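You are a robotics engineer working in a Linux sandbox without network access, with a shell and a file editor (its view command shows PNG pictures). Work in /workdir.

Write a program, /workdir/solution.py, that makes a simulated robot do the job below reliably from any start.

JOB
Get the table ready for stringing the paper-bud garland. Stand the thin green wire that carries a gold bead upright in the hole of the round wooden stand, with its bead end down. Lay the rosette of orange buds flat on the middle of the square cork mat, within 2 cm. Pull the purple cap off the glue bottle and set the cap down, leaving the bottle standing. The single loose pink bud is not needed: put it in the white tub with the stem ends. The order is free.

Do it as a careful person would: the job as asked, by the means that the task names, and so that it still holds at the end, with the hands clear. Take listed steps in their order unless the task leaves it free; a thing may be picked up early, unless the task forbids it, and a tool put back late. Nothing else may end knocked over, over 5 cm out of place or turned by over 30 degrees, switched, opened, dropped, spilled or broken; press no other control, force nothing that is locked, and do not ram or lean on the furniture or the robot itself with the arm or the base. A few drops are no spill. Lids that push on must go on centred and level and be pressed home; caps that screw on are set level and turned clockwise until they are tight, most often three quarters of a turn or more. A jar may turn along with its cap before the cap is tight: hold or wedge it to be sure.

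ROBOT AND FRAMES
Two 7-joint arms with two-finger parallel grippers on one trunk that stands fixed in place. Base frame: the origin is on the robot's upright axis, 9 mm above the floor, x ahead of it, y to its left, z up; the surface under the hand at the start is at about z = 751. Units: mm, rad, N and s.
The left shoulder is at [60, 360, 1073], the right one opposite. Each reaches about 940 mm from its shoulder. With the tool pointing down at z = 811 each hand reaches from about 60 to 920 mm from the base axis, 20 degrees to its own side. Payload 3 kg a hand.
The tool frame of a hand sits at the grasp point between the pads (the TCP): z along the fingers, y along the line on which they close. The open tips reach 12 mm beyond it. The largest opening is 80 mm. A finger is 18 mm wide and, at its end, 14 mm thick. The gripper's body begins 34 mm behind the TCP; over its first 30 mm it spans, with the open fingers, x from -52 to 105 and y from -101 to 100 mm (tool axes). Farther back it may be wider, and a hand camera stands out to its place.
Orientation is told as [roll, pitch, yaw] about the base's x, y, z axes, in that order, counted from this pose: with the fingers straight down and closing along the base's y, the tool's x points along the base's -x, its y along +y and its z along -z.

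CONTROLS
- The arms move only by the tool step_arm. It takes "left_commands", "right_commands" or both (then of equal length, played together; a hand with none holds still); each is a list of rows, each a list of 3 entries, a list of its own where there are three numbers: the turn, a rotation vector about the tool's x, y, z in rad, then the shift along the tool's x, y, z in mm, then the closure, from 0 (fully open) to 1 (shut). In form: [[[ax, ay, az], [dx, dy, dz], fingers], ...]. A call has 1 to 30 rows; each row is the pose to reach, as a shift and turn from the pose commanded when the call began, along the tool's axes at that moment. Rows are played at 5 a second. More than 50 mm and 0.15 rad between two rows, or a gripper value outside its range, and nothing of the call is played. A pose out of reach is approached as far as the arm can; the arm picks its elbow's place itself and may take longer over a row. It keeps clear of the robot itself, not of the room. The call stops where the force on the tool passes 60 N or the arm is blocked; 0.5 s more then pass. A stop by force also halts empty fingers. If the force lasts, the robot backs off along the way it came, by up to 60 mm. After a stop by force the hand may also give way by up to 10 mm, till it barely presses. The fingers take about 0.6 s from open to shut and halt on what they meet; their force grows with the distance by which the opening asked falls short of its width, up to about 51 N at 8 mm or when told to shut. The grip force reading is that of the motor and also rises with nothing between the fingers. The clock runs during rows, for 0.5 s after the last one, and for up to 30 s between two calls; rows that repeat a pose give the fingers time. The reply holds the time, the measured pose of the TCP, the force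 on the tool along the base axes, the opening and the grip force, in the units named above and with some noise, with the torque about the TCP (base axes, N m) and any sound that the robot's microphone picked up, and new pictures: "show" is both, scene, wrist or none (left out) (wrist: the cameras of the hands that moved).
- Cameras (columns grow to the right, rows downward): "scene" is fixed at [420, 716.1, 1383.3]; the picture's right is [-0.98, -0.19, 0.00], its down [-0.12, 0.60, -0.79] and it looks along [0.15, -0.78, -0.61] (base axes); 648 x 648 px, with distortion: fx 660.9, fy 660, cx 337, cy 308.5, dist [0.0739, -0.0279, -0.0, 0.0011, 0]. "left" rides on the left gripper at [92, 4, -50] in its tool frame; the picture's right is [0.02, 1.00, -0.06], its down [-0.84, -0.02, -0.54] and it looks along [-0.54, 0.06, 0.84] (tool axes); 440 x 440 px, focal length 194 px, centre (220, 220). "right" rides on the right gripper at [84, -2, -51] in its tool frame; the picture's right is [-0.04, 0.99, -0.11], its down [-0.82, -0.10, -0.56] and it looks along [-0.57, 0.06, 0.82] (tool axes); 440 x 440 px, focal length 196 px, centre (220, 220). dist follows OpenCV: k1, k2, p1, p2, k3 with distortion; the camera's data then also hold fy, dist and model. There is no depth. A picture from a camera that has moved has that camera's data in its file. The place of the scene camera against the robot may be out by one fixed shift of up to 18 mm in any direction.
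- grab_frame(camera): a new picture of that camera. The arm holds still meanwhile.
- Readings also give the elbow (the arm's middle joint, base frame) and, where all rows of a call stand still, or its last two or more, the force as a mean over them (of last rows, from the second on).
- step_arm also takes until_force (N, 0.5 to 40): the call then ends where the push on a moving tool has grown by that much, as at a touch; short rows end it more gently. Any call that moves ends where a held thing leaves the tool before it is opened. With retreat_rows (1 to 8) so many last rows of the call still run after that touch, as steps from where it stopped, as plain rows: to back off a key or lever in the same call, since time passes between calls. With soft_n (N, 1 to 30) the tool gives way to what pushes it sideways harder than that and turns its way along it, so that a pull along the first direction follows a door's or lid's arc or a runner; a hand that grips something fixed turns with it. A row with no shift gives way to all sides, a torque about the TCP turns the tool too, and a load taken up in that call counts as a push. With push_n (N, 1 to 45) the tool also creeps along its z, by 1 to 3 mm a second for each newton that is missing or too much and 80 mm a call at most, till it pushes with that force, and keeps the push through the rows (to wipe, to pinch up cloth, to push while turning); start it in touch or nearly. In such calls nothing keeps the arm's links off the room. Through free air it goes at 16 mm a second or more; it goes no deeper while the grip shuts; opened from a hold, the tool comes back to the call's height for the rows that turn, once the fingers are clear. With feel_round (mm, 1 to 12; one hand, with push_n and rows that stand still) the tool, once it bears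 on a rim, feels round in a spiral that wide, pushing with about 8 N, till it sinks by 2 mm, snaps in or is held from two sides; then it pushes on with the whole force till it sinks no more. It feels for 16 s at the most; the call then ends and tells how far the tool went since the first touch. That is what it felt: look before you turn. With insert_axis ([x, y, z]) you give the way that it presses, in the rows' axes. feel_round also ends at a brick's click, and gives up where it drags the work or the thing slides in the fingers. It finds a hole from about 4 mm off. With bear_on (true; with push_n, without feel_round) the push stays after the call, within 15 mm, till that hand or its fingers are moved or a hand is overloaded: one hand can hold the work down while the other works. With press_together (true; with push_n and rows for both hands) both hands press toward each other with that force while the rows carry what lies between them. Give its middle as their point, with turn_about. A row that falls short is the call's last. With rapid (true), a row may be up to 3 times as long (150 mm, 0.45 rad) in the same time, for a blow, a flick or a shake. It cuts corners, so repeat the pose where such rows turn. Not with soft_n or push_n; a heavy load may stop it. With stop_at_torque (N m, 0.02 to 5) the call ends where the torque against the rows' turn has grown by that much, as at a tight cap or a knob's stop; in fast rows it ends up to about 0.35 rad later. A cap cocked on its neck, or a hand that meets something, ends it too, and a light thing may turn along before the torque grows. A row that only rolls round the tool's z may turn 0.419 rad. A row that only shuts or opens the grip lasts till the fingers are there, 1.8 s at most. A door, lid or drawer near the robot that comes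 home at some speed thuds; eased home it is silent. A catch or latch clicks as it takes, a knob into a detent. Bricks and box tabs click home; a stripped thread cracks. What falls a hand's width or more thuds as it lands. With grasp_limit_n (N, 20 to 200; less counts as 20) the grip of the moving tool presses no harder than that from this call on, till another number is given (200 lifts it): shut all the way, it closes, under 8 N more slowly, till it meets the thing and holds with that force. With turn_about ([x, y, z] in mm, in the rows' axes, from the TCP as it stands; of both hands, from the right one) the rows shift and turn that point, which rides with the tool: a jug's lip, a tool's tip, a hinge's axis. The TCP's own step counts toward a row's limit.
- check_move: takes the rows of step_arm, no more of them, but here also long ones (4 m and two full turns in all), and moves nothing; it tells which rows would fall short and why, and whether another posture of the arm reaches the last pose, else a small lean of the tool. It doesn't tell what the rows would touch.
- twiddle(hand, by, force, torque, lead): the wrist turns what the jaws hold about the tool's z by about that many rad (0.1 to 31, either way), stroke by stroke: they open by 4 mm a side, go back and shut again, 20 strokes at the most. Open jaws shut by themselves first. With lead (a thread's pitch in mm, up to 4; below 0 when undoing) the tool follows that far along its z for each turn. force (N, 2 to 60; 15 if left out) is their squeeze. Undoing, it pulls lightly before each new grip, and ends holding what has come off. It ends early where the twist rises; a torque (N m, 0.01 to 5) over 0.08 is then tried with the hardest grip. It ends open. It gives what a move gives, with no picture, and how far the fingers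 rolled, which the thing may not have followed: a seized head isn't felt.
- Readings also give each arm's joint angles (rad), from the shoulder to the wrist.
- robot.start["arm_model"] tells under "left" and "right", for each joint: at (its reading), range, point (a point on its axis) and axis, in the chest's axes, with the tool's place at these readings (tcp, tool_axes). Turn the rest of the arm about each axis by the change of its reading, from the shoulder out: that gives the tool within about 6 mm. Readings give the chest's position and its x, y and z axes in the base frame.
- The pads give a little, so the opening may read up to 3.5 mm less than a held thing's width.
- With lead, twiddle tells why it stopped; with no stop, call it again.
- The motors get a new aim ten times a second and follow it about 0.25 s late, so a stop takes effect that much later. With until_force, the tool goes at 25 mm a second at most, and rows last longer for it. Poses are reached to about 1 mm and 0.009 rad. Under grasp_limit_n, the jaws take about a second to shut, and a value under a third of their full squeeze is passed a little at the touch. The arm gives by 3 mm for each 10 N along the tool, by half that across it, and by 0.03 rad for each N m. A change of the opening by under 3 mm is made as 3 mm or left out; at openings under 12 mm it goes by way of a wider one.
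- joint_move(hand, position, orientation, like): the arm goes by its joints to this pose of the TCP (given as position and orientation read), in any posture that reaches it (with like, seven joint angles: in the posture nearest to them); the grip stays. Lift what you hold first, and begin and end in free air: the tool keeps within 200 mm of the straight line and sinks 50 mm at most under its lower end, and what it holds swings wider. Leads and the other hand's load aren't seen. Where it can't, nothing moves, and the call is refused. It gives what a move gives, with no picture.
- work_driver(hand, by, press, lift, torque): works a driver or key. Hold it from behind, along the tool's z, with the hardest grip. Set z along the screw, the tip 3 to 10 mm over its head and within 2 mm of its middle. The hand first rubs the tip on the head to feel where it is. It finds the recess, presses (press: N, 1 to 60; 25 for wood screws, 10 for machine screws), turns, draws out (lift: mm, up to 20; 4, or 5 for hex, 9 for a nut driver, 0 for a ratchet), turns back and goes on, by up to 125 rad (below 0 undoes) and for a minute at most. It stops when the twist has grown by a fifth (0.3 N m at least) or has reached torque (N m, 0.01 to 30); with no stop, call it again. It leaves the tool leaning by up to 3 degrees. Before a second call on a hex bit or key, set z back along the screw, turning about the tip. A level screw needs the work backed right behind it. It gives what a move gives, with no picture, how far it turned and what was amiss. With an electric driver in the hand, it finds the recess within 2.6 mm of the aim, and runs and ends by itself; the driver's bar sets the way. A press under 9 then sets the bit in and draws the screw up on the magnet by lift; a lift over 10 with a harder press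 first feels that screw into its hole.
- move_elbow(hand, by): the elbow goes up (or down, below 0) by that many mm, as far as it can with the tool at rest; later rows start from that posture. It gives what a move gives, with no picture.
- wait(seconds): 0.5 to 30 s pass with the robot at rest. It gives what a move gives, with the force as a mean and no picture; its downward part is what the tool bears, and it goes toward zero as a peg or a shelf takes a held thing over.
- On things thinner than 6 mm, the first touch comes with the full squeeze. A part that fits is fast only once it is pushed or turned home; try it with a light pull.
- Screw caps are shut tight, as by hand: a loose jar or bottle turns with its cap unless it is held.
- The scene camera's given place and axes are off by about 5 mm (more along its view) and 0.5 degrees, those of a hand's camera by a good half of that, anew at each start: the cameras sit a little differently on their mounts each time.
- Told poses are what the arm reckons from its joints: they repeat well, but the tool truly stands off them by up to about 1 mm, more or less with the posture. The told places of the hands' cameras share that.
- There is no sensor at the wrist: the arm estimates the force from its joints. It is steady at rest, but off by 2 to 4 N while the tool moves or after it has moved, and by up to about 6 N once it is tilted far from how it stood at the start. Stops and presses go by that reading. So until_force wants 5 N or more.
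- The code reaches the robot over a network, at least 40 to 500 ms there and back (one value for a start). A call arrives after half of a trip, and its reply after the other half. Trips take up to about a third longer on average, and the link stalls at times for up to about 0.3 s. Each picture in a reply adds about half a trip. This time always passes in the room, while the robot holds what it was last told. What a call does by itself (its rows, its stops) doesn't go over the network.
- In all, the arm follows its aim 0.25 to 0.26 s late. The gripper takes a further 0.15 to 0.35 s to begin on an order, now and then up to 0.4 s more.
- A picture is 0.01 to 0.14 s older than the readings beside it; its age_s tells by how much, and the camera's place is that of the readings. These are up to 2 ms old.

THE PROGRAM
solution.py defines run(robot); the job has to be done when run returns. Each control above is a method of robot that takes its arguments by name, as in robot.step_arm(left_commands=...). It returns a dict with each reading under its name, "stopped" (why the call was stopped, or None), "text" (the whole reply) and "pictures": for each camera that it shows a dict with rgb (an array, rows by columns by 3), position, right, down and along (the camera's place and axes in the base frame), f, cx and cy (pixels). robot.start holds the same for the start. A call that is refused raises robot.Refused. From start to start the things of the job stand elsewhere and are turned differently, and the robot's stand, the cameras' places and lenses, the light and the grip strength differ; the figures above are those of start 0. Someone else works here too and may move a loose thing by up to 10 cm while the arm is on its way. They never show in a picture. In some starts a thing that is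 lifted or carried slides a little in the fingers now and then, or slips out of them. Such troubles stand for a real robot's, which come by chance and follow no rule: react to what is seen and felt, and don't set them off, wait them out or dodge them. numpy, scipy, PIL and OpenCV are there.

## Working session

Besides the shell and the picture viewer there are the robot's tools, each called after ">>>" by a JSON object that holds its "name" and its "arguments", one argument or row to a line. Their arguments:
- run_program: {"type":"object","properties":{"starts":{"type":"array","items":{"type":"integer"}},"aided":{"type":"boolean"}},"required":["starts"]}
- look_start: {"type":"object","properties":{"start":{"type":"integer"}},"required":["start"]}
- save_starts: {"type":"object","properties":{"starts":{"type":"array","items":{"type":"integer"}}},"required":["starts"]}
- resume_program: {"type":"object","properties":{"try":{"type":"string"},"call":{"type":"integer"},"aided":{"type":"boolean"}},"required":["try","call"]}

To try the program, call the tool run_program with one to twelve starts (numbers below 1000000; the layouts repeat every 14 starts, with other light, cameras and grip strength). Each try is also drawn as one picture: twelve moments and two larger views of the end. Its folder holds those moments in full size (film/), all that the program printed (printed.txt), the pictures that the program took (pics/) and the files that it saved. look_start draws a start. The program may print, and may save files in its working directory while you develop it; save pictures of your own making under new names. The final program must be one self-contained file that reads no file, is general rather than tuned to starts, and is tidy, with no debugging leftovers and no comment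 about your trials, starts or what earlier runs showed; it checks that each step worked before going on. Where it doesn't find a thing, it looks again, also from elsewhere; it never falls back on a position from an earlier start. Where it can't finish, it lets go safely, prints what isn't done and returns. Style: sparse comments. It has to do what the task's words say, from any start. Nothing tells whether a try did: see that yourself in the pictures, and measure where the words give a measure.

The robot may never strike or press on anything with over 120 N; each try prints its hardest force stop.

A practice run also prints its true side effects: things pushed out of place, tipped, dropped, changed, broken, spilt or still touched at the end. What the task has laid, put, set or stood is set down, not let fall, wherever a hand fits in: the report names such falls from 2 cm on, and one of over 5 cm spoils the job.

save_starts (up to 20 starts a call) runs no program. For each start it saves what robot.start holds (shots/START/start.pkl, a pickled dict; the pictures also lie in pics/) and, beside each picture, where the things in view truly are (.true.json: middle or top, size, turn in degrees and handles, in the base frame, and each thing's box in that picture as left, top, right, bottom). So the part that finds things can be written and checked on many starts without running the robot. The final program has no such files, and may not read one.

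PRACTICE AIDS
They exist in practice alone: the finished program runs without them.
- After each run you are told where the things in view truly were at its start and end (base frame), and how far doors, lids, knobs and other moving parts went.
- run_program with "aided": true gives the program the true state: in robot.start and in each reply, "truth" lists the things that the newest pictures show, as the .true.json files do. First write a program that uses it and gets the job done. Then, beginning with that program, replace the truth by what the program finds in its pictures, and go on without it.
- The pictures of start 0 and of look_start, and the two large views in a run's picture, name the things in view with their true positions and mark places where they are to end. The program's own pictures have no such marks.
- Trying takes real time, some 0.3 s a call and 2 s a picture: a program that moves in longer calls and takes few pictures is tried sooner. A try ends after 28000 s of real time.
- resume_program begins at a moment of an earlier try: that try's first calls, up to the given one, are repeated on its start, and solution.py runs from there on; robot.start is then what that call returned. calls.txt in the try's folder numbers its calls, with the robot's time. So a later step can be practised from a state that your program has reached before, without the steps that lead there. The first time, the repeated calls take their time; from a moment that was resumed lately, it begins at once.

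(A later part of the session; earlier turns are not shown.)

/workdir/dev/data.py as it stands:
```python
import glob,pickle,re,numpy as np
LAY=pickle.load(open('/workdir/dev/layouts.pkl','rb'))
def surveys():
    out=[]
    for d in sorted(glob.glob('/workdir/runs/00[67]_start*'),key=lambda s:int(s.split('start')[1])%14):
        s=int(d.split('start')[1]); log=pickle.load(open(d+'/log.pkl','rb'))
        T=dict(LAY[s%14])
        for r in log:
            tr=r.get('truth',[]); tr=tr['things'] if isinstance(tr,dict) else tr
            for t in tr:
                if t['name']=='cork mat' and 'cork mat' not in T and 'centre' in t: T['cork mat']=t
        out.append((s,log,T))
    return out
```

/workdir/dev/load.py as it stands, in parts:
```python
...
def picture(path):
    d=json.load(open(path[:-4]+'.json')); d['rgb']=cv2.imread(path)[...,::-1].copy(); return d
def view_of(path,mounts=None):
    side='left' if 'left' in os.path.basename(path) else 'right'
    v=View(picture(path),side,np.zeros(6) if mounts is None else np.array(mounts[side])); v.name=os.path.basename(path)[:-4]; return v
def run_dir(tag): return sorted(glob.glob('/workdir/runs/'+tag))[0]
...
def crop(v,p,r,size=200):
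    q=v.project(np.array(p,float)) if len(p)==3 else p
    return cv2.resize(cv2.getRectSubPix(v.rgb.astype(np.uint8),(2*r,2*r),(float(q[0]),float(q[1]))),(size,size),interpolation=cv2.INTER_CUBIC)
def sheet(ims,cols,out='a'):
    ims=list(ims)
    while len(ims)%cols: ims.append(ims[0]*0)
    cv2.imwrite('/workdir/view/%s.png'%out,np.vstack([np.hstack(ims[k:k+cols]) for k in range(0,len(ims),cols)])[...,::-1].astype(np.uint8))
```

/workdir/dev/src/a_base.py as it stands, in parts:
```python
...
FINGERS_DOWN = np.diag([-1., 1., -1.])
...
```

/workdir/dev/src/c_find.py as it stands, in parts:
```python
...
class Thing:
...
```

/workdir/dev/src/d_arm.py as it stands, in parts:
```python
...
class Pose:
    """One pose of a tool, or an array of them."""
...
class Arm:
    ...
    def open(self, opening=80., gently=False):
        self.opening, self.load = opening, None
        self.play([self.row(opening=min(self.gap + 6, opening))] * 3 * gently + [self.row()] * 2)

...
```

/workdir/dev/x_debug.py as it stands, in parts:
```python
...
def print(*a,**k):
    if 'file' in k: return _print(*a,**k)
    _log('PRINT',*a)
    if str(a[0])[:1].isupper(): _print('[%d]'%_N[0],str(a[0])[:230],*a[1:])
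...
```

```bash
cd /workdir && ls runs/009_start4/pics/*.png | xargs -n1 basename | tr '\n' ' '; echo; grep -c grab_frame runs/009_start4/trace.txt; head -60 runs/009_start4/calls.txt | tr '\n' ';'; cat runs/009_start4/pics/039_left.json
```

```text
000_left.png 000_right.png 000_scene.png 002_left.png 003_right.png 005_left.png 006_right.png 009_left.png 010_right.png 012_left.png 013_right.png 019_left.png 021_left.png 031_left.png 039_left.png 040_left.png 043_left.png 046_left.png 059_left.png 060_right.png 063_left.png 064_right.png 068_left.png 069_right.png 071_left.png 072_right.png 075_left.png 076_right.png 078_left.png 079_right.png 083_left.png 085_right.png 087_left.png 088_right.png 091_left.png 092_right.png 094_left.png 095_right.png 097_left.png 098_right.png 103_left.png 104_right.png 106_left.png 107_right.png 111_left.png 112_right.png 114_left.png 115_right.png 118_left.png 119_right.png 121_left.png 122_right.png 126_left.png 127_right.png 129_left.png 130_right.png 132_left.png 133_right.png 136_left.png 137_right.png 139_left.png 140_right.png 144_left.png 145_right.png 147_left.png 148_right.png 154_left.png 156_left.png 166_left.png 175_right.png 187_left.png 189_left.png 195_left.png 200_left.png 202_left.png 204_left.png 207_left.png 209_left.png 211_left.png 213_left.png 216_left.png 218_left.png 220_left.png 222_left.png 225_left.png 227_left.png 229_left.png 231_left.png 233_left.png 235_left.png 237_left.png 239_left.png 242_left.png 244_left.png 246_left.png 259_left.png 260_right.png 263_left.png 264_right.png 269_left.png 271_left.png 277_left.png 282_left.png 284_left.png 286_left.png 288_left.png 291_left.png 293_left.png 295_left.png 297_left.png 300_left.png 302_left.png 304_left.png 306_left.png 308_left.png 310_left.png 312_left.png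 315_left.png 317_left.png 319_left.png 321_left.png 323_left.png 325_left.png 327_left.png 329_left.png 332_left.png 334_left.png 336_left.png 338_left.png 342_left.png 355_left.png 356_right.png 358_left.png 359_right.png 364_left.png 366_left.png 372_left.png 377_left.png 379_left.png 381_left.png 383_left.png 385_left.png 387_left.png 389_left.png 392_left.png 394_left.png 396_left.png 398_left.png 400_left.png 402_left.png 404_left.png 406_left.png 408_left.png 410_left.png 412_left.png 425_left.png 426_right.png 428_left.png 429_right.png 433_left.png 434_right.png 436_left.png 437_right.png 
160
1 1.4 s step_arm;2 1.5 s grab_frame;3 1.7 s grab_frame;4 4.7 s step_arm;5 4.8 s grab_frame;6 5.0 s grab_frame;7 7.9 s step_arm;8 8.1 s grab_frame;9 8.3 s grab_frame;10 11.6 s step_arm;11 11.8 s grab_frame;12 12.0 s grab_frame;13 15.3 s step_arm;14 21.7 s step_arm;15 22.7 s step_arm;16 22.9 s grab_frame;17 24.4 s step_arm;18 24.5 s grab_frame;19 26.0 s step_arm;20 28.7 s step_arm;21 29.7 s step_arm;22 31.8 s step_arm;23 33.7 s step_arm;24 35.9 s step_arm;25 36.9 s step_arm;26 37.0 s grab_frame;27 38.4 s step_arm;28 41.8 s step_arm;29 44.0 s step_arm;30 45.5 s step_arm;31 46.9 s step_arm;32 47.0 s grab_frame;33 47.4 s grab_frame;34 50.7 s step_arm;35 51.7 s step_arm;36 51.9 s grab_frame;37 53.5 s step_arm;38 53.6 s grab_frame;39 55.2 s step_arm;40 57.3 s step_arm;41 58.5 s step_arm;42 60.8 s step_arm;43 63.1 s step_arm;44 64.5 s step_arm;45 66.0 s step_arm;46 70.6 s step_arm;47 73.5 s step_arm;48 73.7 s grab_frame;49 73.9 s grab_frame;50 75.8 s step_arm;51 75.9 s grab_frame;52 76.1 s grab_frame;53 79.2 s step_arm;54 83.5 s step_arm;55 83.6 s grab_frame;56 83.8 s grab_frame;57 86.8 s step_arm;58 86.9 s grab_frame;59 87.1 s grab_frame;60 90.4 s step_arm;{"position": [669.1, 74.1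, 967.4], "right": [-0.8613, 0.5082, -0.0081], "down": [0.4163, 0.7145, 0.5624], "along": [0.2915, 0.481, -0.8268], "f": 177.5, "cx": 220.0, "cy": 220.0, "age_s": 0.036}
```

```bash
cd /workdir && cat >> dev/load.py <<'E'
import pickle as _pk
class Run:
    """pictures of a traced run, by call number"""
    def __init__(s,tag):
        s.dir=run_dir(tag); s.state=_pk.load(open(s.dir+'/state.pkl','rb'))
        files=sorted(f for f in glob.glob(s.dir+'/pics/*.png') if '/000_' not in f)
        s.files=dict(zip(sorted(s.state),files))
    def view(s,n): return view_of(s.files[n],s.state[n]['mounts'])
    def pose(s,n,side):
        r=s.state[n]['readings']
        return Pose(np.array(r[side+'_position']),Rotation.from_euler('xyz',r[side+'_orientation']).as_matrix()@FINGERS_DOWN)
    def things(s,n): return {k:Thing(**v) for k,v in s.state[n]['things'].items()}
E
cat > /tmp/a.py <<'E'
import sys; sys.path.insert(0,'/workdir/dev')
from load import *
R=Run('009*')
ims=[crop(R.view(n),(449,-55,770),r,450) for n,r in((36,35),(38,60),(48,25),(57,20))]
sheet(ims,2)
print(sorted(R.files)[:30])
E
python /tmp/a.py
```

```text
Traceback (most recent call last):
  File "/tmp/a.py", line 4, in <module>
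    ims=[crop(R.view(n),(449,-55,770),r,450) for n,r in((36,35),(38,60),(48,25),(57,20))]
              ~~~~~~^^^
  File "/workdir/dev/load.py", line 33, in view
    def view(s,n): return view_of(s.files[n],s.state[n]['mounts'])
                                  ~~~~~~~^^^
KeyError: 57
```

View /workdir/view/a.png

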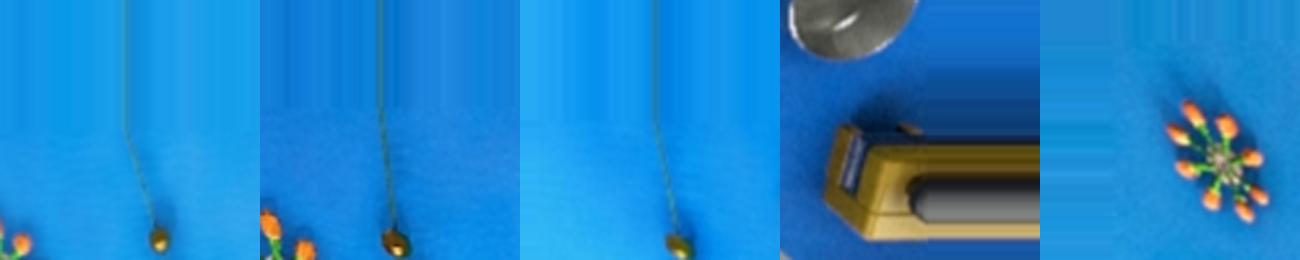

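```bash
cd /workdir && sed -i 's/(57,20)/(49,25)/' /tmp/a.py && python /tmp/a.py
```

```text
[2, 3, 5, 6, 8, 9, 11, 12, 16, 18, 26, 32, 33, 36, 38, 48, 49, 51, 52, 55, 56, 58, 59, 61, 62, 64, 65, 68, 69, 71]
```

View /workdir/view/a.png

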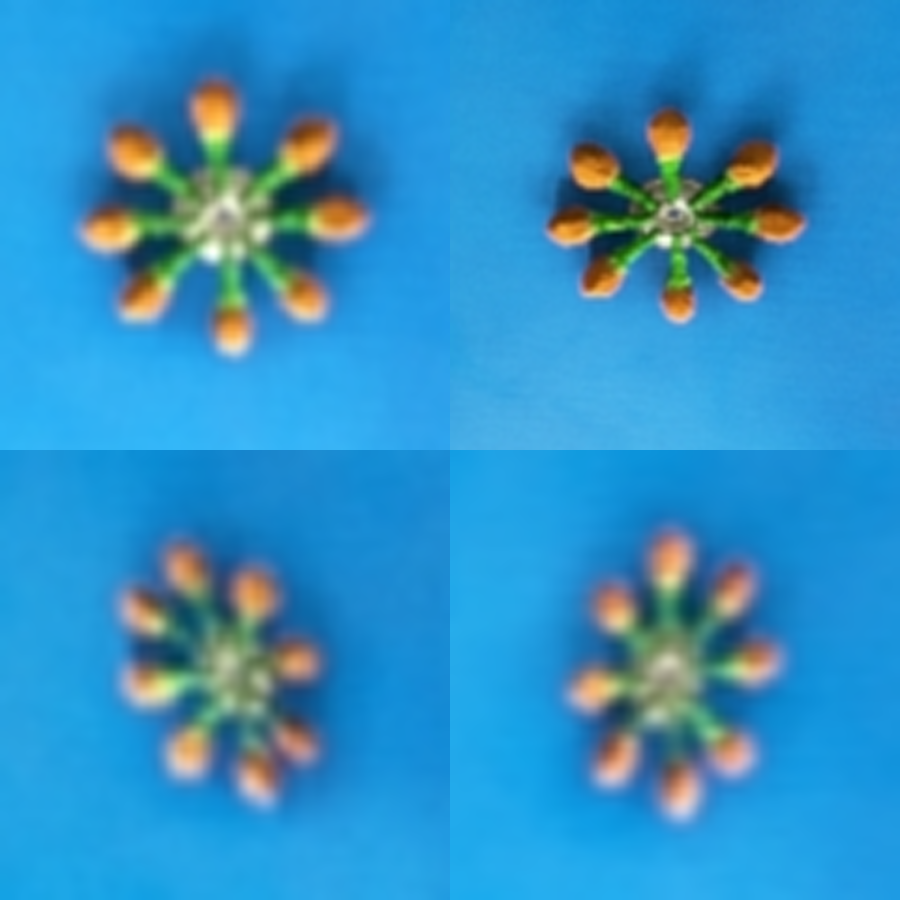

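```bash
cd /workdir && cat > solution.py <<'E'
def run(robot):
    def T(r):
        t=r.get('truth') or []; t=t['things'] if isinstance(t,dict) else t
        return [(x['centre'],x['size'],x['tilt']) for x in t if x['name']=='bud rosette' and x['centre'][0]<600]
    for g in (62,58,55,52,49,46,43,40,37):
        r=robot.step_arm(left_commands=[[[0,0,0],[0,0,0],1-g/80]]*4)
        print(g,r['left_finger_gap'],r['left_grasp_force'],r['left_contact_force'],[l for l in r['text'].splitlines() if 'heard' in l],T(robot.grab_frame(camera='left')))
    r=robot.step_arm(left_commands=[[[0,0,0],[0,0,0],0.1]]*4)
    print(r['text'],T(robot.grab_frame(camera='left')))
E
```

```text
(no output)
```

>>> {"name": "resume_program", "arguments": {
  "try": "009_start4",
  "call": 41,
  "aided": true
}}

```text
start 4: the program ran to its end; ended at 78 s after 20 calls; force stops 0; side effects: none; picture: runs/010_start4/film.png
truly, at the start (base frame, mm): garland wire middle [486.0, 52.0, 770.0], turned -86.0 degrees; wire stand middle [915.0, 20.0, 780.0], turned -117.0 degrees; bud rosette middle [449.0, -54.0, 770.0], turned 6.0 degrees; cork mat top [690.0, -24.0, 772.0], turned -98.0 degrees; glue bottle middle [643.0, -230.0, 828.0], turned 83.0 degrees; dyed paper bud middle [601.0, 242.0, 769.0], turned -126.0 degrees; white tub middle [713.0, 152.0, 782.0], turned -90.0 degrees; glue cap middle [643.0, -230.0, 882.0], turned 83.0 degrees; awl middle [661.0, -370.0, 774.0], turned -88.0 degrees; bud rosette middle [864.0, -265.0, 774.0], turned -71.0 degrees; bud rosette middle [860.0, -199.0, 774.0], turned -88.0 degrees; cork mat middle [690.0, -24.0, 769.0], turned -95.0 degrees; medium-stemmed paper bud middle [762.0, 302.0, 774.0], turned 62.0 degrees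; steel tray middle [891.0, -231.0, 773.0], turned -88.0 degrees; long-stemmed paper bud middle [782.0, 287.0, 774.0], turned -12.0 degrees; medium-stemmed paper bud middle [786.0, 294.0, 774.0], turned -32.0 degrees
truly, at the end (base frame, mm): garland wire middle [486.0, 52.0, 770.0], turned -86.0 degrees; wire stand middle [915.0, 20.0, 780.0], turned -117.0 degrees; bud rosette middle [449.0, -55.0, 770.0], turned 6.0 degrees; cork mat top [690.0, -24.0, 772.0], turned -98.0 degrees; glue bottle middle [643.0, -230.0, 828.0], turned 83.0 degrees; dyed paper bud middle [711.0, 139.0, 770.0], turned -118.0 degrees; white tub middle [716.0, 151.0, 782.0], turned -90.0 degrees; thread drawer middle [576.0, -57.0, 663.0], slid to 0.0 (shut 0.0, open 300.0); cork mat middle [690.0, -24.0, 769.0], turned -95.0 degrees; glue cap middle [643.0, -230.0, 882.0], turned 83.0 degrees; white card disc middle [740.0, 59.0, 767.0], turned -71.0 degrees; awl middle [661.0, -370.0, 774.0], turned -88.0 degrees; white card disc middle [782.0, 90.0, 767.0], turned -88.0 degrees; white card disc middle [809.0, 61.0, 767.0], turned -43.0 degrees; printed card disc middle [814.0, 62.0, 767.0], turned -43.0 degrees; white card disc middle [830.0, 46.0, 767.0], turned -97.0 degrees
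truly, parts that move: desk fan vanes turns from 0 (shut) to 180 (open) degrees: 0 at the start, 0 to 0 on the way, 0 at the end; thread drawer slides from 0 (shut) to 300 (open) mm: 0 at the start, 0 to 0 on the way, 0 at the end
62 61.5 0.0 [0.1, 0.4, 0.4] [] [([449.0, -54.0, 770.0], [53.0, 53.0, 8.0], 0)]
58 57.5 0.0 [0.3, 0.1, 0.5] [] [([449.0, -54.0, 770.0], [53.0, 53.0, 8.0], 0)]
55 54.6 0.1 [0.1, 0.2, 0.5] [] [([449.0, -54.0, 770.0], [53.0, 53.0, 8.0], 0)]
52 51.9 0.9 [0.3, 0.2, 0.6] [] [([449.0, -55.0, 770.0], [53.0, 53.0, 8.0], 0)]
49 49.4 1.5 [0.1, 0.2, 0.8] [] [([449.0, -55.0, 770.0], [53.0, 53.0, 8.0], 0)]
46 46.4 3.2 [0.1, 0.2, 0.6] [] [([449.0, -55.0, 770.0], [53.0, 53.0, 8.0], 0)]
43 44.1 3.8 [0.2, 0.2, 0.5] [] [([449.0, -55.0, 770.0], [53.0, 53.0, 8.0], 0)]
40 42.0 5.9 [0.1, 0.3, 0.6] [] [([449.0, -55.0, 770.0], [53.0, 53.0, 8.0], 0)]
37 39.7 8.3 [0.0, 0.4, 0.4] [] [([449.0, -55.0, 770.0], [53.0, 53.0, 8.0], 0)]
t: 77.3
left_position: [448.3, -55.3, 779.6]
left_orientation: [-0.002, -0.004, 0.131]
left_contact_force: [-0.1, 0.2, 0.4]
left_mean force: [0.11, 0.31, 0.44]
left_moment: [-0.03, -0.05, 0.12]
left_finger_gap: 71.6
left_grasp_force: 0.0
left_joint angles: [0.424, 0.607, 0.367, 2.108, -0.447, 0.496, 1.257]
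left_elbow: [270.0, 233.0, 1288.1]
right_position: [399.8, -429.2, 1074.2]
right_orientation: [0.0, 0.0, 0.002]
right_contact_force: [0.8, -1.2, 0.1]
right_mean force: [0.65, -1.21, 0.28]
right_moment: [0.11, 0.04, 0.02]
right_finger_gap: 80.0
right_grasp_force: 0.0
right_joint angles: [-0.248, -0.641, 0.042, 2.665, 0.028, 1.117, -0.227]
right_elbow: [-58.0, -327.0, 1376.0]
left joints allow a turn about the tool's z of: [5.236, -1.745]
chest position: [-0.0, -0.1, 1072.9]
chest axes: [[1.0, 0.0, 0.0], [0.0, 1.0, 0.0], [0.0, 0.0, 1.0]] [([449.0, -55.0, 770.0], [53.0, 53.0, 8.0], 0)]
```

```bash
cd /workdir
awk -F'[][ ]+' '$2>=128 && $2<=216' runs/009_start4/trace.txt | cut -c1-190
```

```text
[128   223] l 2  [ 637.2 -167.7  945.1] gap 80.0 F [ 3.  -1.3 -2.7] q [0.1 0.9 0.7 1.6 1.7 0.7 0.6] 
[129   224] grab_frame {'camera': 'left'}
[129   224]   < locate bottle ([643.1, -232.3], 0.0, 0, 0.87) (0.0s)
[130   225] l 4  [ 637.6 -170.8  833.6] gap 80.0 F [ 3.5 -0.9 -3.1] q [0.1 1.1 0.6 1.4 1.7 0.8 0.5] 
[131   226] grab_frame {'camera': 'left'}
[131   226]   < locate bottle ([643.1, -232.0], 0.0, 0, 0.78) (0.0s)
[132   229] l 7 {'until_force': 10} [ 643.  -230.6  829.1] gap 80.0 F [ 2.   0.5 -2.1] q [0.3 1.2 0.6 1.2 1.7 0.7 0.6] 
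[133   232] l 4 {'grasp_limit_n': 30} [ 643.  -230.5  829.2] gap 37.2 F [ 2.1  0.6 -2. ] q [0.3 1.2 0.6 1.2 1.7 0.7 0.6] 
[133   232] >> pull_cap left right
[134   240] r 17  [ 645.1 -247.9  954.6] gap 35.7 F [-2.1 -3.9 -0.1] q [-0.3  0.3  0.4  2.   0.4  0.9 -1.8] 
[135   242] r 2  [ 644.7 -248.9  954.4] gap 35.7 F [-1.2 -3.6 -1.3] q [-0.3  0.3  0.4  2.   0.4  0.9 -1.8] 
[136   248] r 10 {'until_force': 10} [ 642.5 -231.9  888.1] gap 35.7 F [-0.9 -3.7 -1.4] q [-0.3  0.4  0.4  2.1  0.4  0.7 -1.8] 
[137   252] r 4 {'grasp_limit_n': 30} [ 642.7 -231.9  888.3] gap 10.5 F [ 0.6 -3.5 -1.1] q [-0.3  0.4  0.4  2.   0.4  0.7 -1.8] 
[137   252]    truth cap [643.0, -230.0, 882.0] 83.0 1
[137   252]   < cap_rest_plan right ('right', 42.5, np.int64(27), [-0.0, 0.8, 0.0, 1.7, -0.7, 0.5, 1.4]) (0.1s)
[138   261] r 17  [ 642.7 -232.4  920.1] gap 10.5 F [-0.5 -3.4 -1.1] q [-0.3  0.4  0.4  2.   0.4  0.8 -1.8]  heard: pop
[138   261]    truth cap [643.0, -230.0, 914.0] 84.0 1
[139   261] grab_frame {'camera': 'left'}
[140   270] r 16  [ 723.3 -328.2  969.7] gap 10.5 F [-1.1 -3.  -1.7] q [ 0.   0.4  0.   1.8 -0.1  0.8 -0.1] 
[140   270]    truth cap [723.0, -329.0, 963.0] -2.0 19
[141   279] r 15  [ 779.8 -380.1  826.6] gap 10.5 F [ 1.1 -0.5  1.1] q [ 0.3  0.8 -0.3  1.7 -0.3  0.4  1.1] 
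[141   279]    truth cap [781.0, -382.0, 820.0] -56.0 1
[142   283] r 3  [ 780.  -379.7  803.9] gap 10.5 F [ 0.5 -2.3  1. ] q [ 0.3  0.8 -0.3  1.7 -0.3  0.4  1.1] 
[142   283]    truth cap [781.0, -381.0, 797.0] -56.0 1
[143   290] r 14 {'until_force': 5} [ 780.  -379.9  784.6] gap 10.5 F [ 0.5 -1.7  0.6] q [ 0.3  0.9 -0.3  1.7 -0.3  0.3  1.1] stopped in row 13 (right hand): the force on the tool changed by
[143   290]    truth cap [781.0, -381.0, 778.0] -56.0 1
[143   290]   < touch_down right 0.3000000000000682 (10.5s)
[144   294] r 5  [ 780.  -380.   784.7] gap 28.3 F [ 0.7 -1.8  0.4] q [ 0.3  0.9 -0.3  1.7 -0.3  0.3  1.1] 
[144   294]    truth cap [781.0, -381.0, 778.0] -56.0 0
[145   296] r 4  [ 766.5 -366.8  825.5] gap 28.3 F [-0.1 -1.7 -1.1] q [ 0.3  0.7 -0.3  1.8 -0.3  0.4  1.2] 
[146   299] r 4  [ 766.1 -366.9  916.1] gap 28.3 F [ 0.7 -0.8  0.5] q [ 0.3  0.6 -0.3  1.8 -0.3  0.5  1.1] 
[147   300] grab_frame {'camera': 'right'}
[147   300]   < locate cap ([782.9, -382.6], 135.0, 0, 1.0) (0.0s)
[148   302] l 4 {'until_force': 5} [ 643.3 -230.8  829.2] gap 37.2 F [ 1.4 -0.9 -2.4] q [0.3 1.2 0.6 1.2 1.7 0.7 0.6] stopped in row 3 (left hand): the force on the tool changed by as much a
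[148   302]    truth bottle [644.0, -230.0, 828.0] 83.0 0
[149   305] l 5  [ 643.3 -230.8  829.1] gap 80.0 F [ 1.5 -0.8 -2.6] q [0.3 1.2 0.6 1.2 1.7 0.7 0.6] 
[150   307] l 4  [ 639.2 -185.4  833.6] gap 80.0 F [ 1.7 -1.2 -2.7] q [0.2 1.1 0.6 1.4 1.7 0.8 0.5] 
[151   308] l 4  [ 639.4 -185.7  916.7] gap 80.0 F [ 2.2 -2.5 -2.9] q [0.1 1.  0.7 1.5 1.7 0.7 0.6] 
[151   308] >> stand_wire
[151   308]   < grasp_plan wire left ('left', 17.8, np.int64(0), [0.7, 0.1, 0.0, 2.5, -1.3, 0.4, -1.2]) (0.0s)
[151   308]   < threading_plan left wire ('left', 19.7, np.int64(16), [0.6, 1.0, -0.2, 1.2, 0.1, -0.0, 0.1]) (0.1s)
[151   308]   < grasp_plan wire right ('right', 15.1, np.int64(0), [0.8, 0.2, 0.0, 2.3, -1.2, 0.4, -1.3]) (0.0s)
[151   308]   < threading_plan right wire None (0.0s)
[151   308]   < grasp_plan wire left ('left', 17.8, np.int64(0), [0.7, 0.1, 0.0, 2.5, -1.3, 0.4, -1.2]) (0.0s)
[152   311] r 13  [ 399.6 -430.3 1087.1] gap 80.0 F [-0.5 -3.2  0.7] q [ 0.2 -0.7 -0.4  2.6 -0.3  1.2  0. ] 
[153   315] l 16  [538.5 -89.  885.2] gap 23.5 F [ 0.2 -0.6 -1.5] q [0.3 0.6 0.4 1.9 0.7 0.7 0.1] 
[154   318] l 15  [514.3  12.1 907.9] gap 23.5 F [-1.   0.  -0.1] q [ 0.5  0.3  0.2  2.2 -0.3  0.6 -0.6] 
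[155   322] l 15  [454.   50.7 918.8] gap 23.5 F [0.7 1.  1.3] q [ 0.5  0.1  0.1  2.5 -1.4  0.4 -1.2] 
[156   323] l 2  [454.3  50.  920.4] gap 23.5 F [0.1 1.3 1.4] q [ 0.5  0.1  0.1  2.5 -1.3  0.4 -1.2] 
[157   323] grab_frame {'camera': 'left'}
[157   323]   < locate wire ([528.5, 54.5], 4.0, 0, 1.0) (0.0s)
[158   324] l 4  [455.4  49.7 831.9] gap 23.5 F [ 1.6 -0.1  0.3] q [ 0.5  0.3  0.1  2.4 -1.7  0.4 -0.8] 
[159   325] grab_frame {'camera': 'left'}
[159   325]   < locate wire ([528.2, 54.8], 4.0, 0, 1.0) (0.0s)
[160   326] l 4  [454.7  48.9 790.7] gap 23.5 F [ 2.7 -0.6  1.1] q [ 0.6  0.4  0.1  2.4 -1.8  0.4 -0.7] 
[161   328] l 7 {'until_force': 5} [455.1  49.2 781.6] gap 23.5 F [ 2.1 -0.9  0.9] q [ 0.6  0.4  0.1  2.3 -1.8  0.4 -0.6] stopped in row 7 (left hand): the force on the tool changed by as mu
[161   328]   < touch_down left -0.19201245862723226 (3.3s)
[162   329] l 2  [455.1  49.3 782.5] gap 23.5 F [ 1.8 -0.6  1.1] q [ 0.6  0.4  0.1  2.3 -1.8  0.4 -0.6] 
[163   331] l 4 {'grasp_limit_n': 200} [455.1  49.3 782.5] gap 0.0 F [ 1.8 -0.6  1.1] q [ 0.6  0.4  0.1  2.3 -1.8  0.4 -0.6] 
[164   332] grab_frame {'camera': 'left'}
[164   332]   < locate wire ([525.6, 54.6], 4.5, 0, 1.0) (0.0s)
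[165   335] l 5  [454.9  49.1 828.4] gap 0.0 F [ 1.   1.9 -0.1] q [ 0.6  0.3  0.1  2.4 -1.7  0.4 -0.8] 
[165   335]    truth wire [485.0, 52.0, 816.0] -85.0 93
[165   335]   < threading_plan left ('left', 19.7, np.int64(16), [0.6, 1.0, -0.2, 1.2, 0.1, -0.0, 0.1]) (0.1s)
[166   339] l 13  [656.3 -39.6 856.6] gap 0.0 F [ 2.   1.2 -0.4] q [ 0.4  0.7  0.1  1.8 -1.   0.3 -0.3] 
[166   339]    truth wire [673.0, -23.0, 832.0] -7.0 61
[167   343] l 13  [849.7 -29.3 926.3] gap 0.0 F [3.  0.7 0.4] q [ 0.4  1.  -0.   1.2 -0.5  0.   0.6] 
[167   343]    truth wire [860.0, -32.0, 895.0] 68.0 6
[168   344] l 2  [849.7 -30.7 926.4] gap 0.0 F [2.  0.2 0.4] q [ 0.5  1.  -0.1  1.2 -0.5  0.   0.6] 
[168   344]    truth wire [860.0, -33.0, 895.0] 68.0 5
[169   345] grab_frame {'camera': 'left'}
[169   345]   < locate stand ([913.6, 17.9], 0.0, 0, 0.81) (0.0s)
[170   348] l 6  [907.4  20.4 903.7] gap 0.0 F [ 2.7 -0.2 -0.5] q [ 0.3  1.3  0.2  0.8 -0.5  0.1  0.3] 
[170   348]    truth wire [917.0, 17.0, 873.0] 68.0 6
[171   349] grab_frame {'camera': 'left'}
[171   349] PRINT miss [1.3 1.2] [914.6  19.1] [913.6  17.9]
[172   350] l 2  [909.2  21.6 904. ] gap 0.0 F [ 2.4  0.2 -1.2] q [ 0.2  1.3  0.2  0.8 -0.5  0.1  0.3] 
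[172   350]    truth wire [919.0, 18.0, 873.0] 68.0 6
[173   351] grab_frame {'camera': 'left'}
[173   351] PRINT miss [-0.5 -0.1] [914.5  19. ] [913.6  17.9]
[174   354] l 19 {'until_force': 5} [909.8  21.  895. ] gap 0.0 F [ 2.7  0.6 -1.5] q [ 0.3  1.3  0.2  0.8 -0.5  0.1  0.3] stopped in row 8 (left hand): the force on the tool changed by as mu
[174   354]    truth wire [919.0, 18.0, 864.0] 68.0 6
[174   354]    truth stand [914.0, 20.0, 780.0] -117.0 0
[174   354] PRINT depth -3.2455329913206015
[175   355] grab_frame {'camera': 'left'}
[176   357] l 3  [909.6  22.3 907. ] gap 0.0 F [ 3.7  0.2 -0.7] q [ 0.2  1.3  0.2  0.8 -0.5  0.1  0.3] 
[176   357]    truth wire [919.0, 19.0, 876.0] 68.0 6
[177   357] grab_frame {'camera': 'left'}
[177   357] PRINT miss [-5.1  1. ] [910.4  20.8] [913.6  17.9]
[178   359] l 2  [904.3  22.2 907.5] gap 0.0 F [ 2.8  0.4 -0.4] q [ 0.3  1.2  0.2  0.9 -0.5  0.1  0.3] 
[178   359]    truth wire [914.0, 19.0, 876.0] 68.0 6
[179   360] grab_frame {'camera': 'left'}
[179   360] PRINT miss [0.  1.1] [910.2  20.8] [913.6  17.9]
[180   361] l 2  [904.2  24.1 907. ] gap 0.0 F [ 2.4  0.1 -0.2] q [ 0.2  1.2  0.2  0.9 -0.5  0.1  0.3] 
[180   361]    truth wire [914.0, 21.0, 876.0] 68.0 6
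[181   362] grab_frame {'camera': 'left'}
[181   362] PRINT miss [ 0.1 -0.7] [910.1  20.9] [913.6  17.9]
[182   363] l 2  [904.5  23.  907. ] gap 0.0 F [ 2.5  0.  -0.5] q [ 0.2  1.2  0.2  0.9 -0.5  0.1  0.3] 
[182   363]    truth wire [914.0, 20.0, 876.0] 68.0 6
[183   367] l 19 {'until_force': 5} [904.4  22.8 895. ] gap 0.0 F [2.7 0.5 0. ] q [ 0.3  1.3  0.2  0.9 -0.5  0.1  0.3] stopped in row 10 (left hand): the force on the tool changed by as much
[183   367]    truth wire [914.0, 20.0, 864.0] 68.0 7
[183   367] PRINT depth 0.0
[184   368] grab_frame {'camera': 'left'}
[185   370] l 3  [904.1  22.9 906.9] gap 0.0 F [2.7 0.7 0.8] q [ 0.3  1.2  0.2  0.9 -0.5  0.1  0.3] 
[185   370]    truth wire [913.0, 20.0, 876.0] 68.0 7
[186   370] grab_frame {'camera': 'left'}
[186   370] PRINT miss [-0.3  0.5] [909.7  20.9] [913.6  17.9]
[187   374] l 19 {'until_force': 5} [904.6  22.4 894.6] gap 0.0 F [2.3 1.3 0.4] q [ 0.3  1.3  0.2  0.9 -0.5  0.1  0.3] stopped in row 10 (left hand): the force on the tool changed by as much
[187   374]    truth wire [913.0, 20.0, 864.0] 68.0 8
[187   374] PRINT depth 0.367020362095559
[188   375] grab_frame {'camera': 'left'}
[188   375]    truth wire [914.0, 20.0, 864.0] 68.0 8
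[189   377] l 3  [904.7  23.4 906.8] gap 0.0 F [1.9 0.5 0.3] q [ 0.2  1.2  0.2  0.9 -0.5  0.1  0.3] 
[189   377]    truth wire [913.0, 20.0, 876.0] 68.0 8
[190   378] grab_frame {'camera': 'left'}
[190   378] PRINT miss [-0.   0.5] [910.3  20.8] [913.6  17.9]
[191   382] l 19 {'until_force': 5} [904.9  22.4 894.5] gap 0.0 F [2.8 0.2 0.2] q [ 0.3  1.3  0.2  0.9 -0.5  0.1  0.3] stopped in row 11 (left hand): the force on the tool changed by as much
[191   382]    truth wire [913.0, 20.0, 863.0] 68.0 9
[191   382] PRINT depth 0.13660403676738042
[192   383] grab_frame {'camera': 'left'}
[193   385] l 3  [904.2  23.  906.2] gap 0.0 F [ 2.9  0.8 -0.2] q [ 0.2  1.2  0.2  0.9 -0.5  0.1  0.3] 
[193   385]    truth wire [912.0, 20.0, 875.0] 68.0 9
[193   385]    truth stand [913.0, 20.0, 780.0] -117.0 0
[194   386] grab_frame {'camera': 'left'}
[194   386] PRINT miss [-0.2  0.9] [909.7  20.8] [913.6  17.9]
[195   387] l 2  [903.7  23.9 906.1] gap 0.0 F [ 3.5  0.7 -0.1] q [ 0.2  1.2  0.2  0.9 -0.5  0.1  0.3] 
[195   387]    truth wire [912.0, 21.0, 875.0] 68.0 9
[196   388] grab_frame {'camera': 'left'}
[196   388] PRINT miss [0.  0.2] [909.4  21.1] [913.6  17.9]
[197   392] l 19 {'until_force': 5} [904.3  23.6 894.2] gap 0.0 F [ 3.3  1.  -0.4] q [ 0.3  1.3  0.2  0.9 -0.5  0.1  0.3] stopped in row 10 (left hand): the force on the tool changed by as m
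[197   392]    truth wire [912.0, 21.0, 863.0] 68.0 10
[197   392] PRINT depth 0.2670404800470578
[198   392] grab_frame {'camera': 'left'}
[199   395] l 3  [904.5  23.8 905.9] gap 0.0 F [ 2.5 -0.7  0. ] q [ 0.3  1.2  0.2  0.9 -0.5  0.1  0.3] 
[199   395]    truth wire [912.0, 21.0, 875.0] 68.0 10
[199   395]    truth stand [913.0, 21.0, 780.0] -117.0 0
[200   395] grab_frame {'camera': 'left'}
[200   395] PRINT miss [-0.2 -0.5] [909.8  20.7] [913.6  17.9]
[201   400] l 19 {'until_force': 5} [904.8  23.7 894.1] gap 0.0 F [ 2.2 -0.4 -0.3] q [ 0.3  1.3  0.2  0.9 -0.5  0.1  0.3] stopped in row 10 (left hand): the force on the tool changed by as m
[201   400]    truth wire [912.0, 21.0, 863.0] 68.0 10
[201   400]    truth stand [912.0, 21.0, 780.0] -117.0 0
[201   400] PRINT depth 0.11621649538903966
[202   400] grab_frame {'camera': 'left'}
[203   402] l 3  [904.5  23.6 905.4] gap 0.0 F [ 2.1  1.2 -1.6] q [ 0.3  1.2  0.2  0.9 -0.5  0.1  0.3] 
[203   402]    truth wire [912.0, 21.0, 875.0] 68.0 10
[204   403] grab_frame {'camera': 'left'}
[204   403] PRINT miss [-0.9 -0. ] [909.5  20.9] [913.6  17.9]
[205   404] l 2  [903.4  23.6 905.4] gap 0.0 F [ 3.1  1.  -1. ] q [ 0.3  1.2  0.2  0.9 -0.5  0.1  0.3] 
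[205   404]    truth wire [911.0, 21.0, 875.0] 68.0 10
[206   405] grab_frame {'camera': 'left'}
[206   405]    truth wire [911.0, 22.0, 875.0] 68.0 10
[206   405] PRINT miss [-0.2  0.1] [909.2  21. ] [913.6  17.9]
[207   409] l 19 {'until_force': 5} [903.7  23.9 893.9] gap 0.0 F [ 2.6 -0.2  0.1] q [ 0.3  1.3  0.2  0.9 -0.5  0.1  0.3] stopped in row 9 (left hand): the force on the tool changed by as mu
[207   409]    truth wire [911.0, 22.0, 863.0] 68.0 11
[207   409] PRINT depth 0.21289989680997223
[208   410] grab_frame {'camera': 'left'}
[209   412] l 3  [903.7  23.8 905.9] gap 0.0 F [ 2.7  0.3 -1.1] q [ 0.3  1.2  0.2  0.9 -0.5  0.1  0.3] 
[209   412]    truth wire [911.0, 21.0, 875.0] 68.0 11
[210   413] grab_frame {'camera': 'left'}
[210   413] PRINT miss [-0.2 -0.4] [909.5  20.8] [913.6  17.9]
[211   417] l 19 {'until_force': 5} [904.   23.6 893.9] gap 0.0 F [2.1 0.6 1.2] q [ 0.3  1.3  0.2  0.9 -0.5  0.1  0.3] stopped in row 9 (left hand): the force on the tool changed by as much 
[211   417]    truth wire [911.0, 21.0, 863.0] 68.0 11
[211   417] PRINT depth -0.012899896809926759
[212   417] grab_frame {'camera': 'left'}
[213   419] l 3  [903.9  23.6 905.5] gap 0.0 F [ 1.1  0.  -0.7] q [ 0.3  1.2  0.2  0.9 -0.5  0.1  0.3] 
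[213   419]    truth wire [911.0, 21.0, 875.0] 68.0 11
[213   419] PRINT Could not stand the wire in its hole: the wire does not find the hole.
[213   419] >> recover
[214   424] l 13  [694.6 -54.2 853.8] gap 0.0 F [1.5 0.  0. ] q [ 0.5  0.8  0.1  1.6 -1.   0.2 -0.3] 
[214   424]    truth wire [712.0, -37.0, 833.0] -7.0 66
[215   428] l 13  [454.9  49.9 827.7] gap 0.0 F [1.4 1.3 1.2] q [ 0.7  0.3 -0.   2.4 -1.7  0.4 -0.8] 
[215   428]    truth wire [485.0, 53.0, 819.0] -86.0 98
[216   430] l 3  [455.6  49.7 802.3] gap 0.0 F [2.7 1.2 0.9] q [ 0.7  0.4 -0.   2.4 -1.8  0.4 -0.7] 
[216   430]    truth wire [486.0, 53.0, 793.0] -85.0 99
```

```bash
cd /workdir && cat > /tmp/a.py <<'E'
import sys; sys.path.insert(0,'/workdir/dev')
from load import *
R=Run('009*')
ims=[R.view(n).rgb for n in (159,164,169,171,175,184)]
sheet(ims,3)
E
python /tmp/a.py
```

```text
(no output)
```

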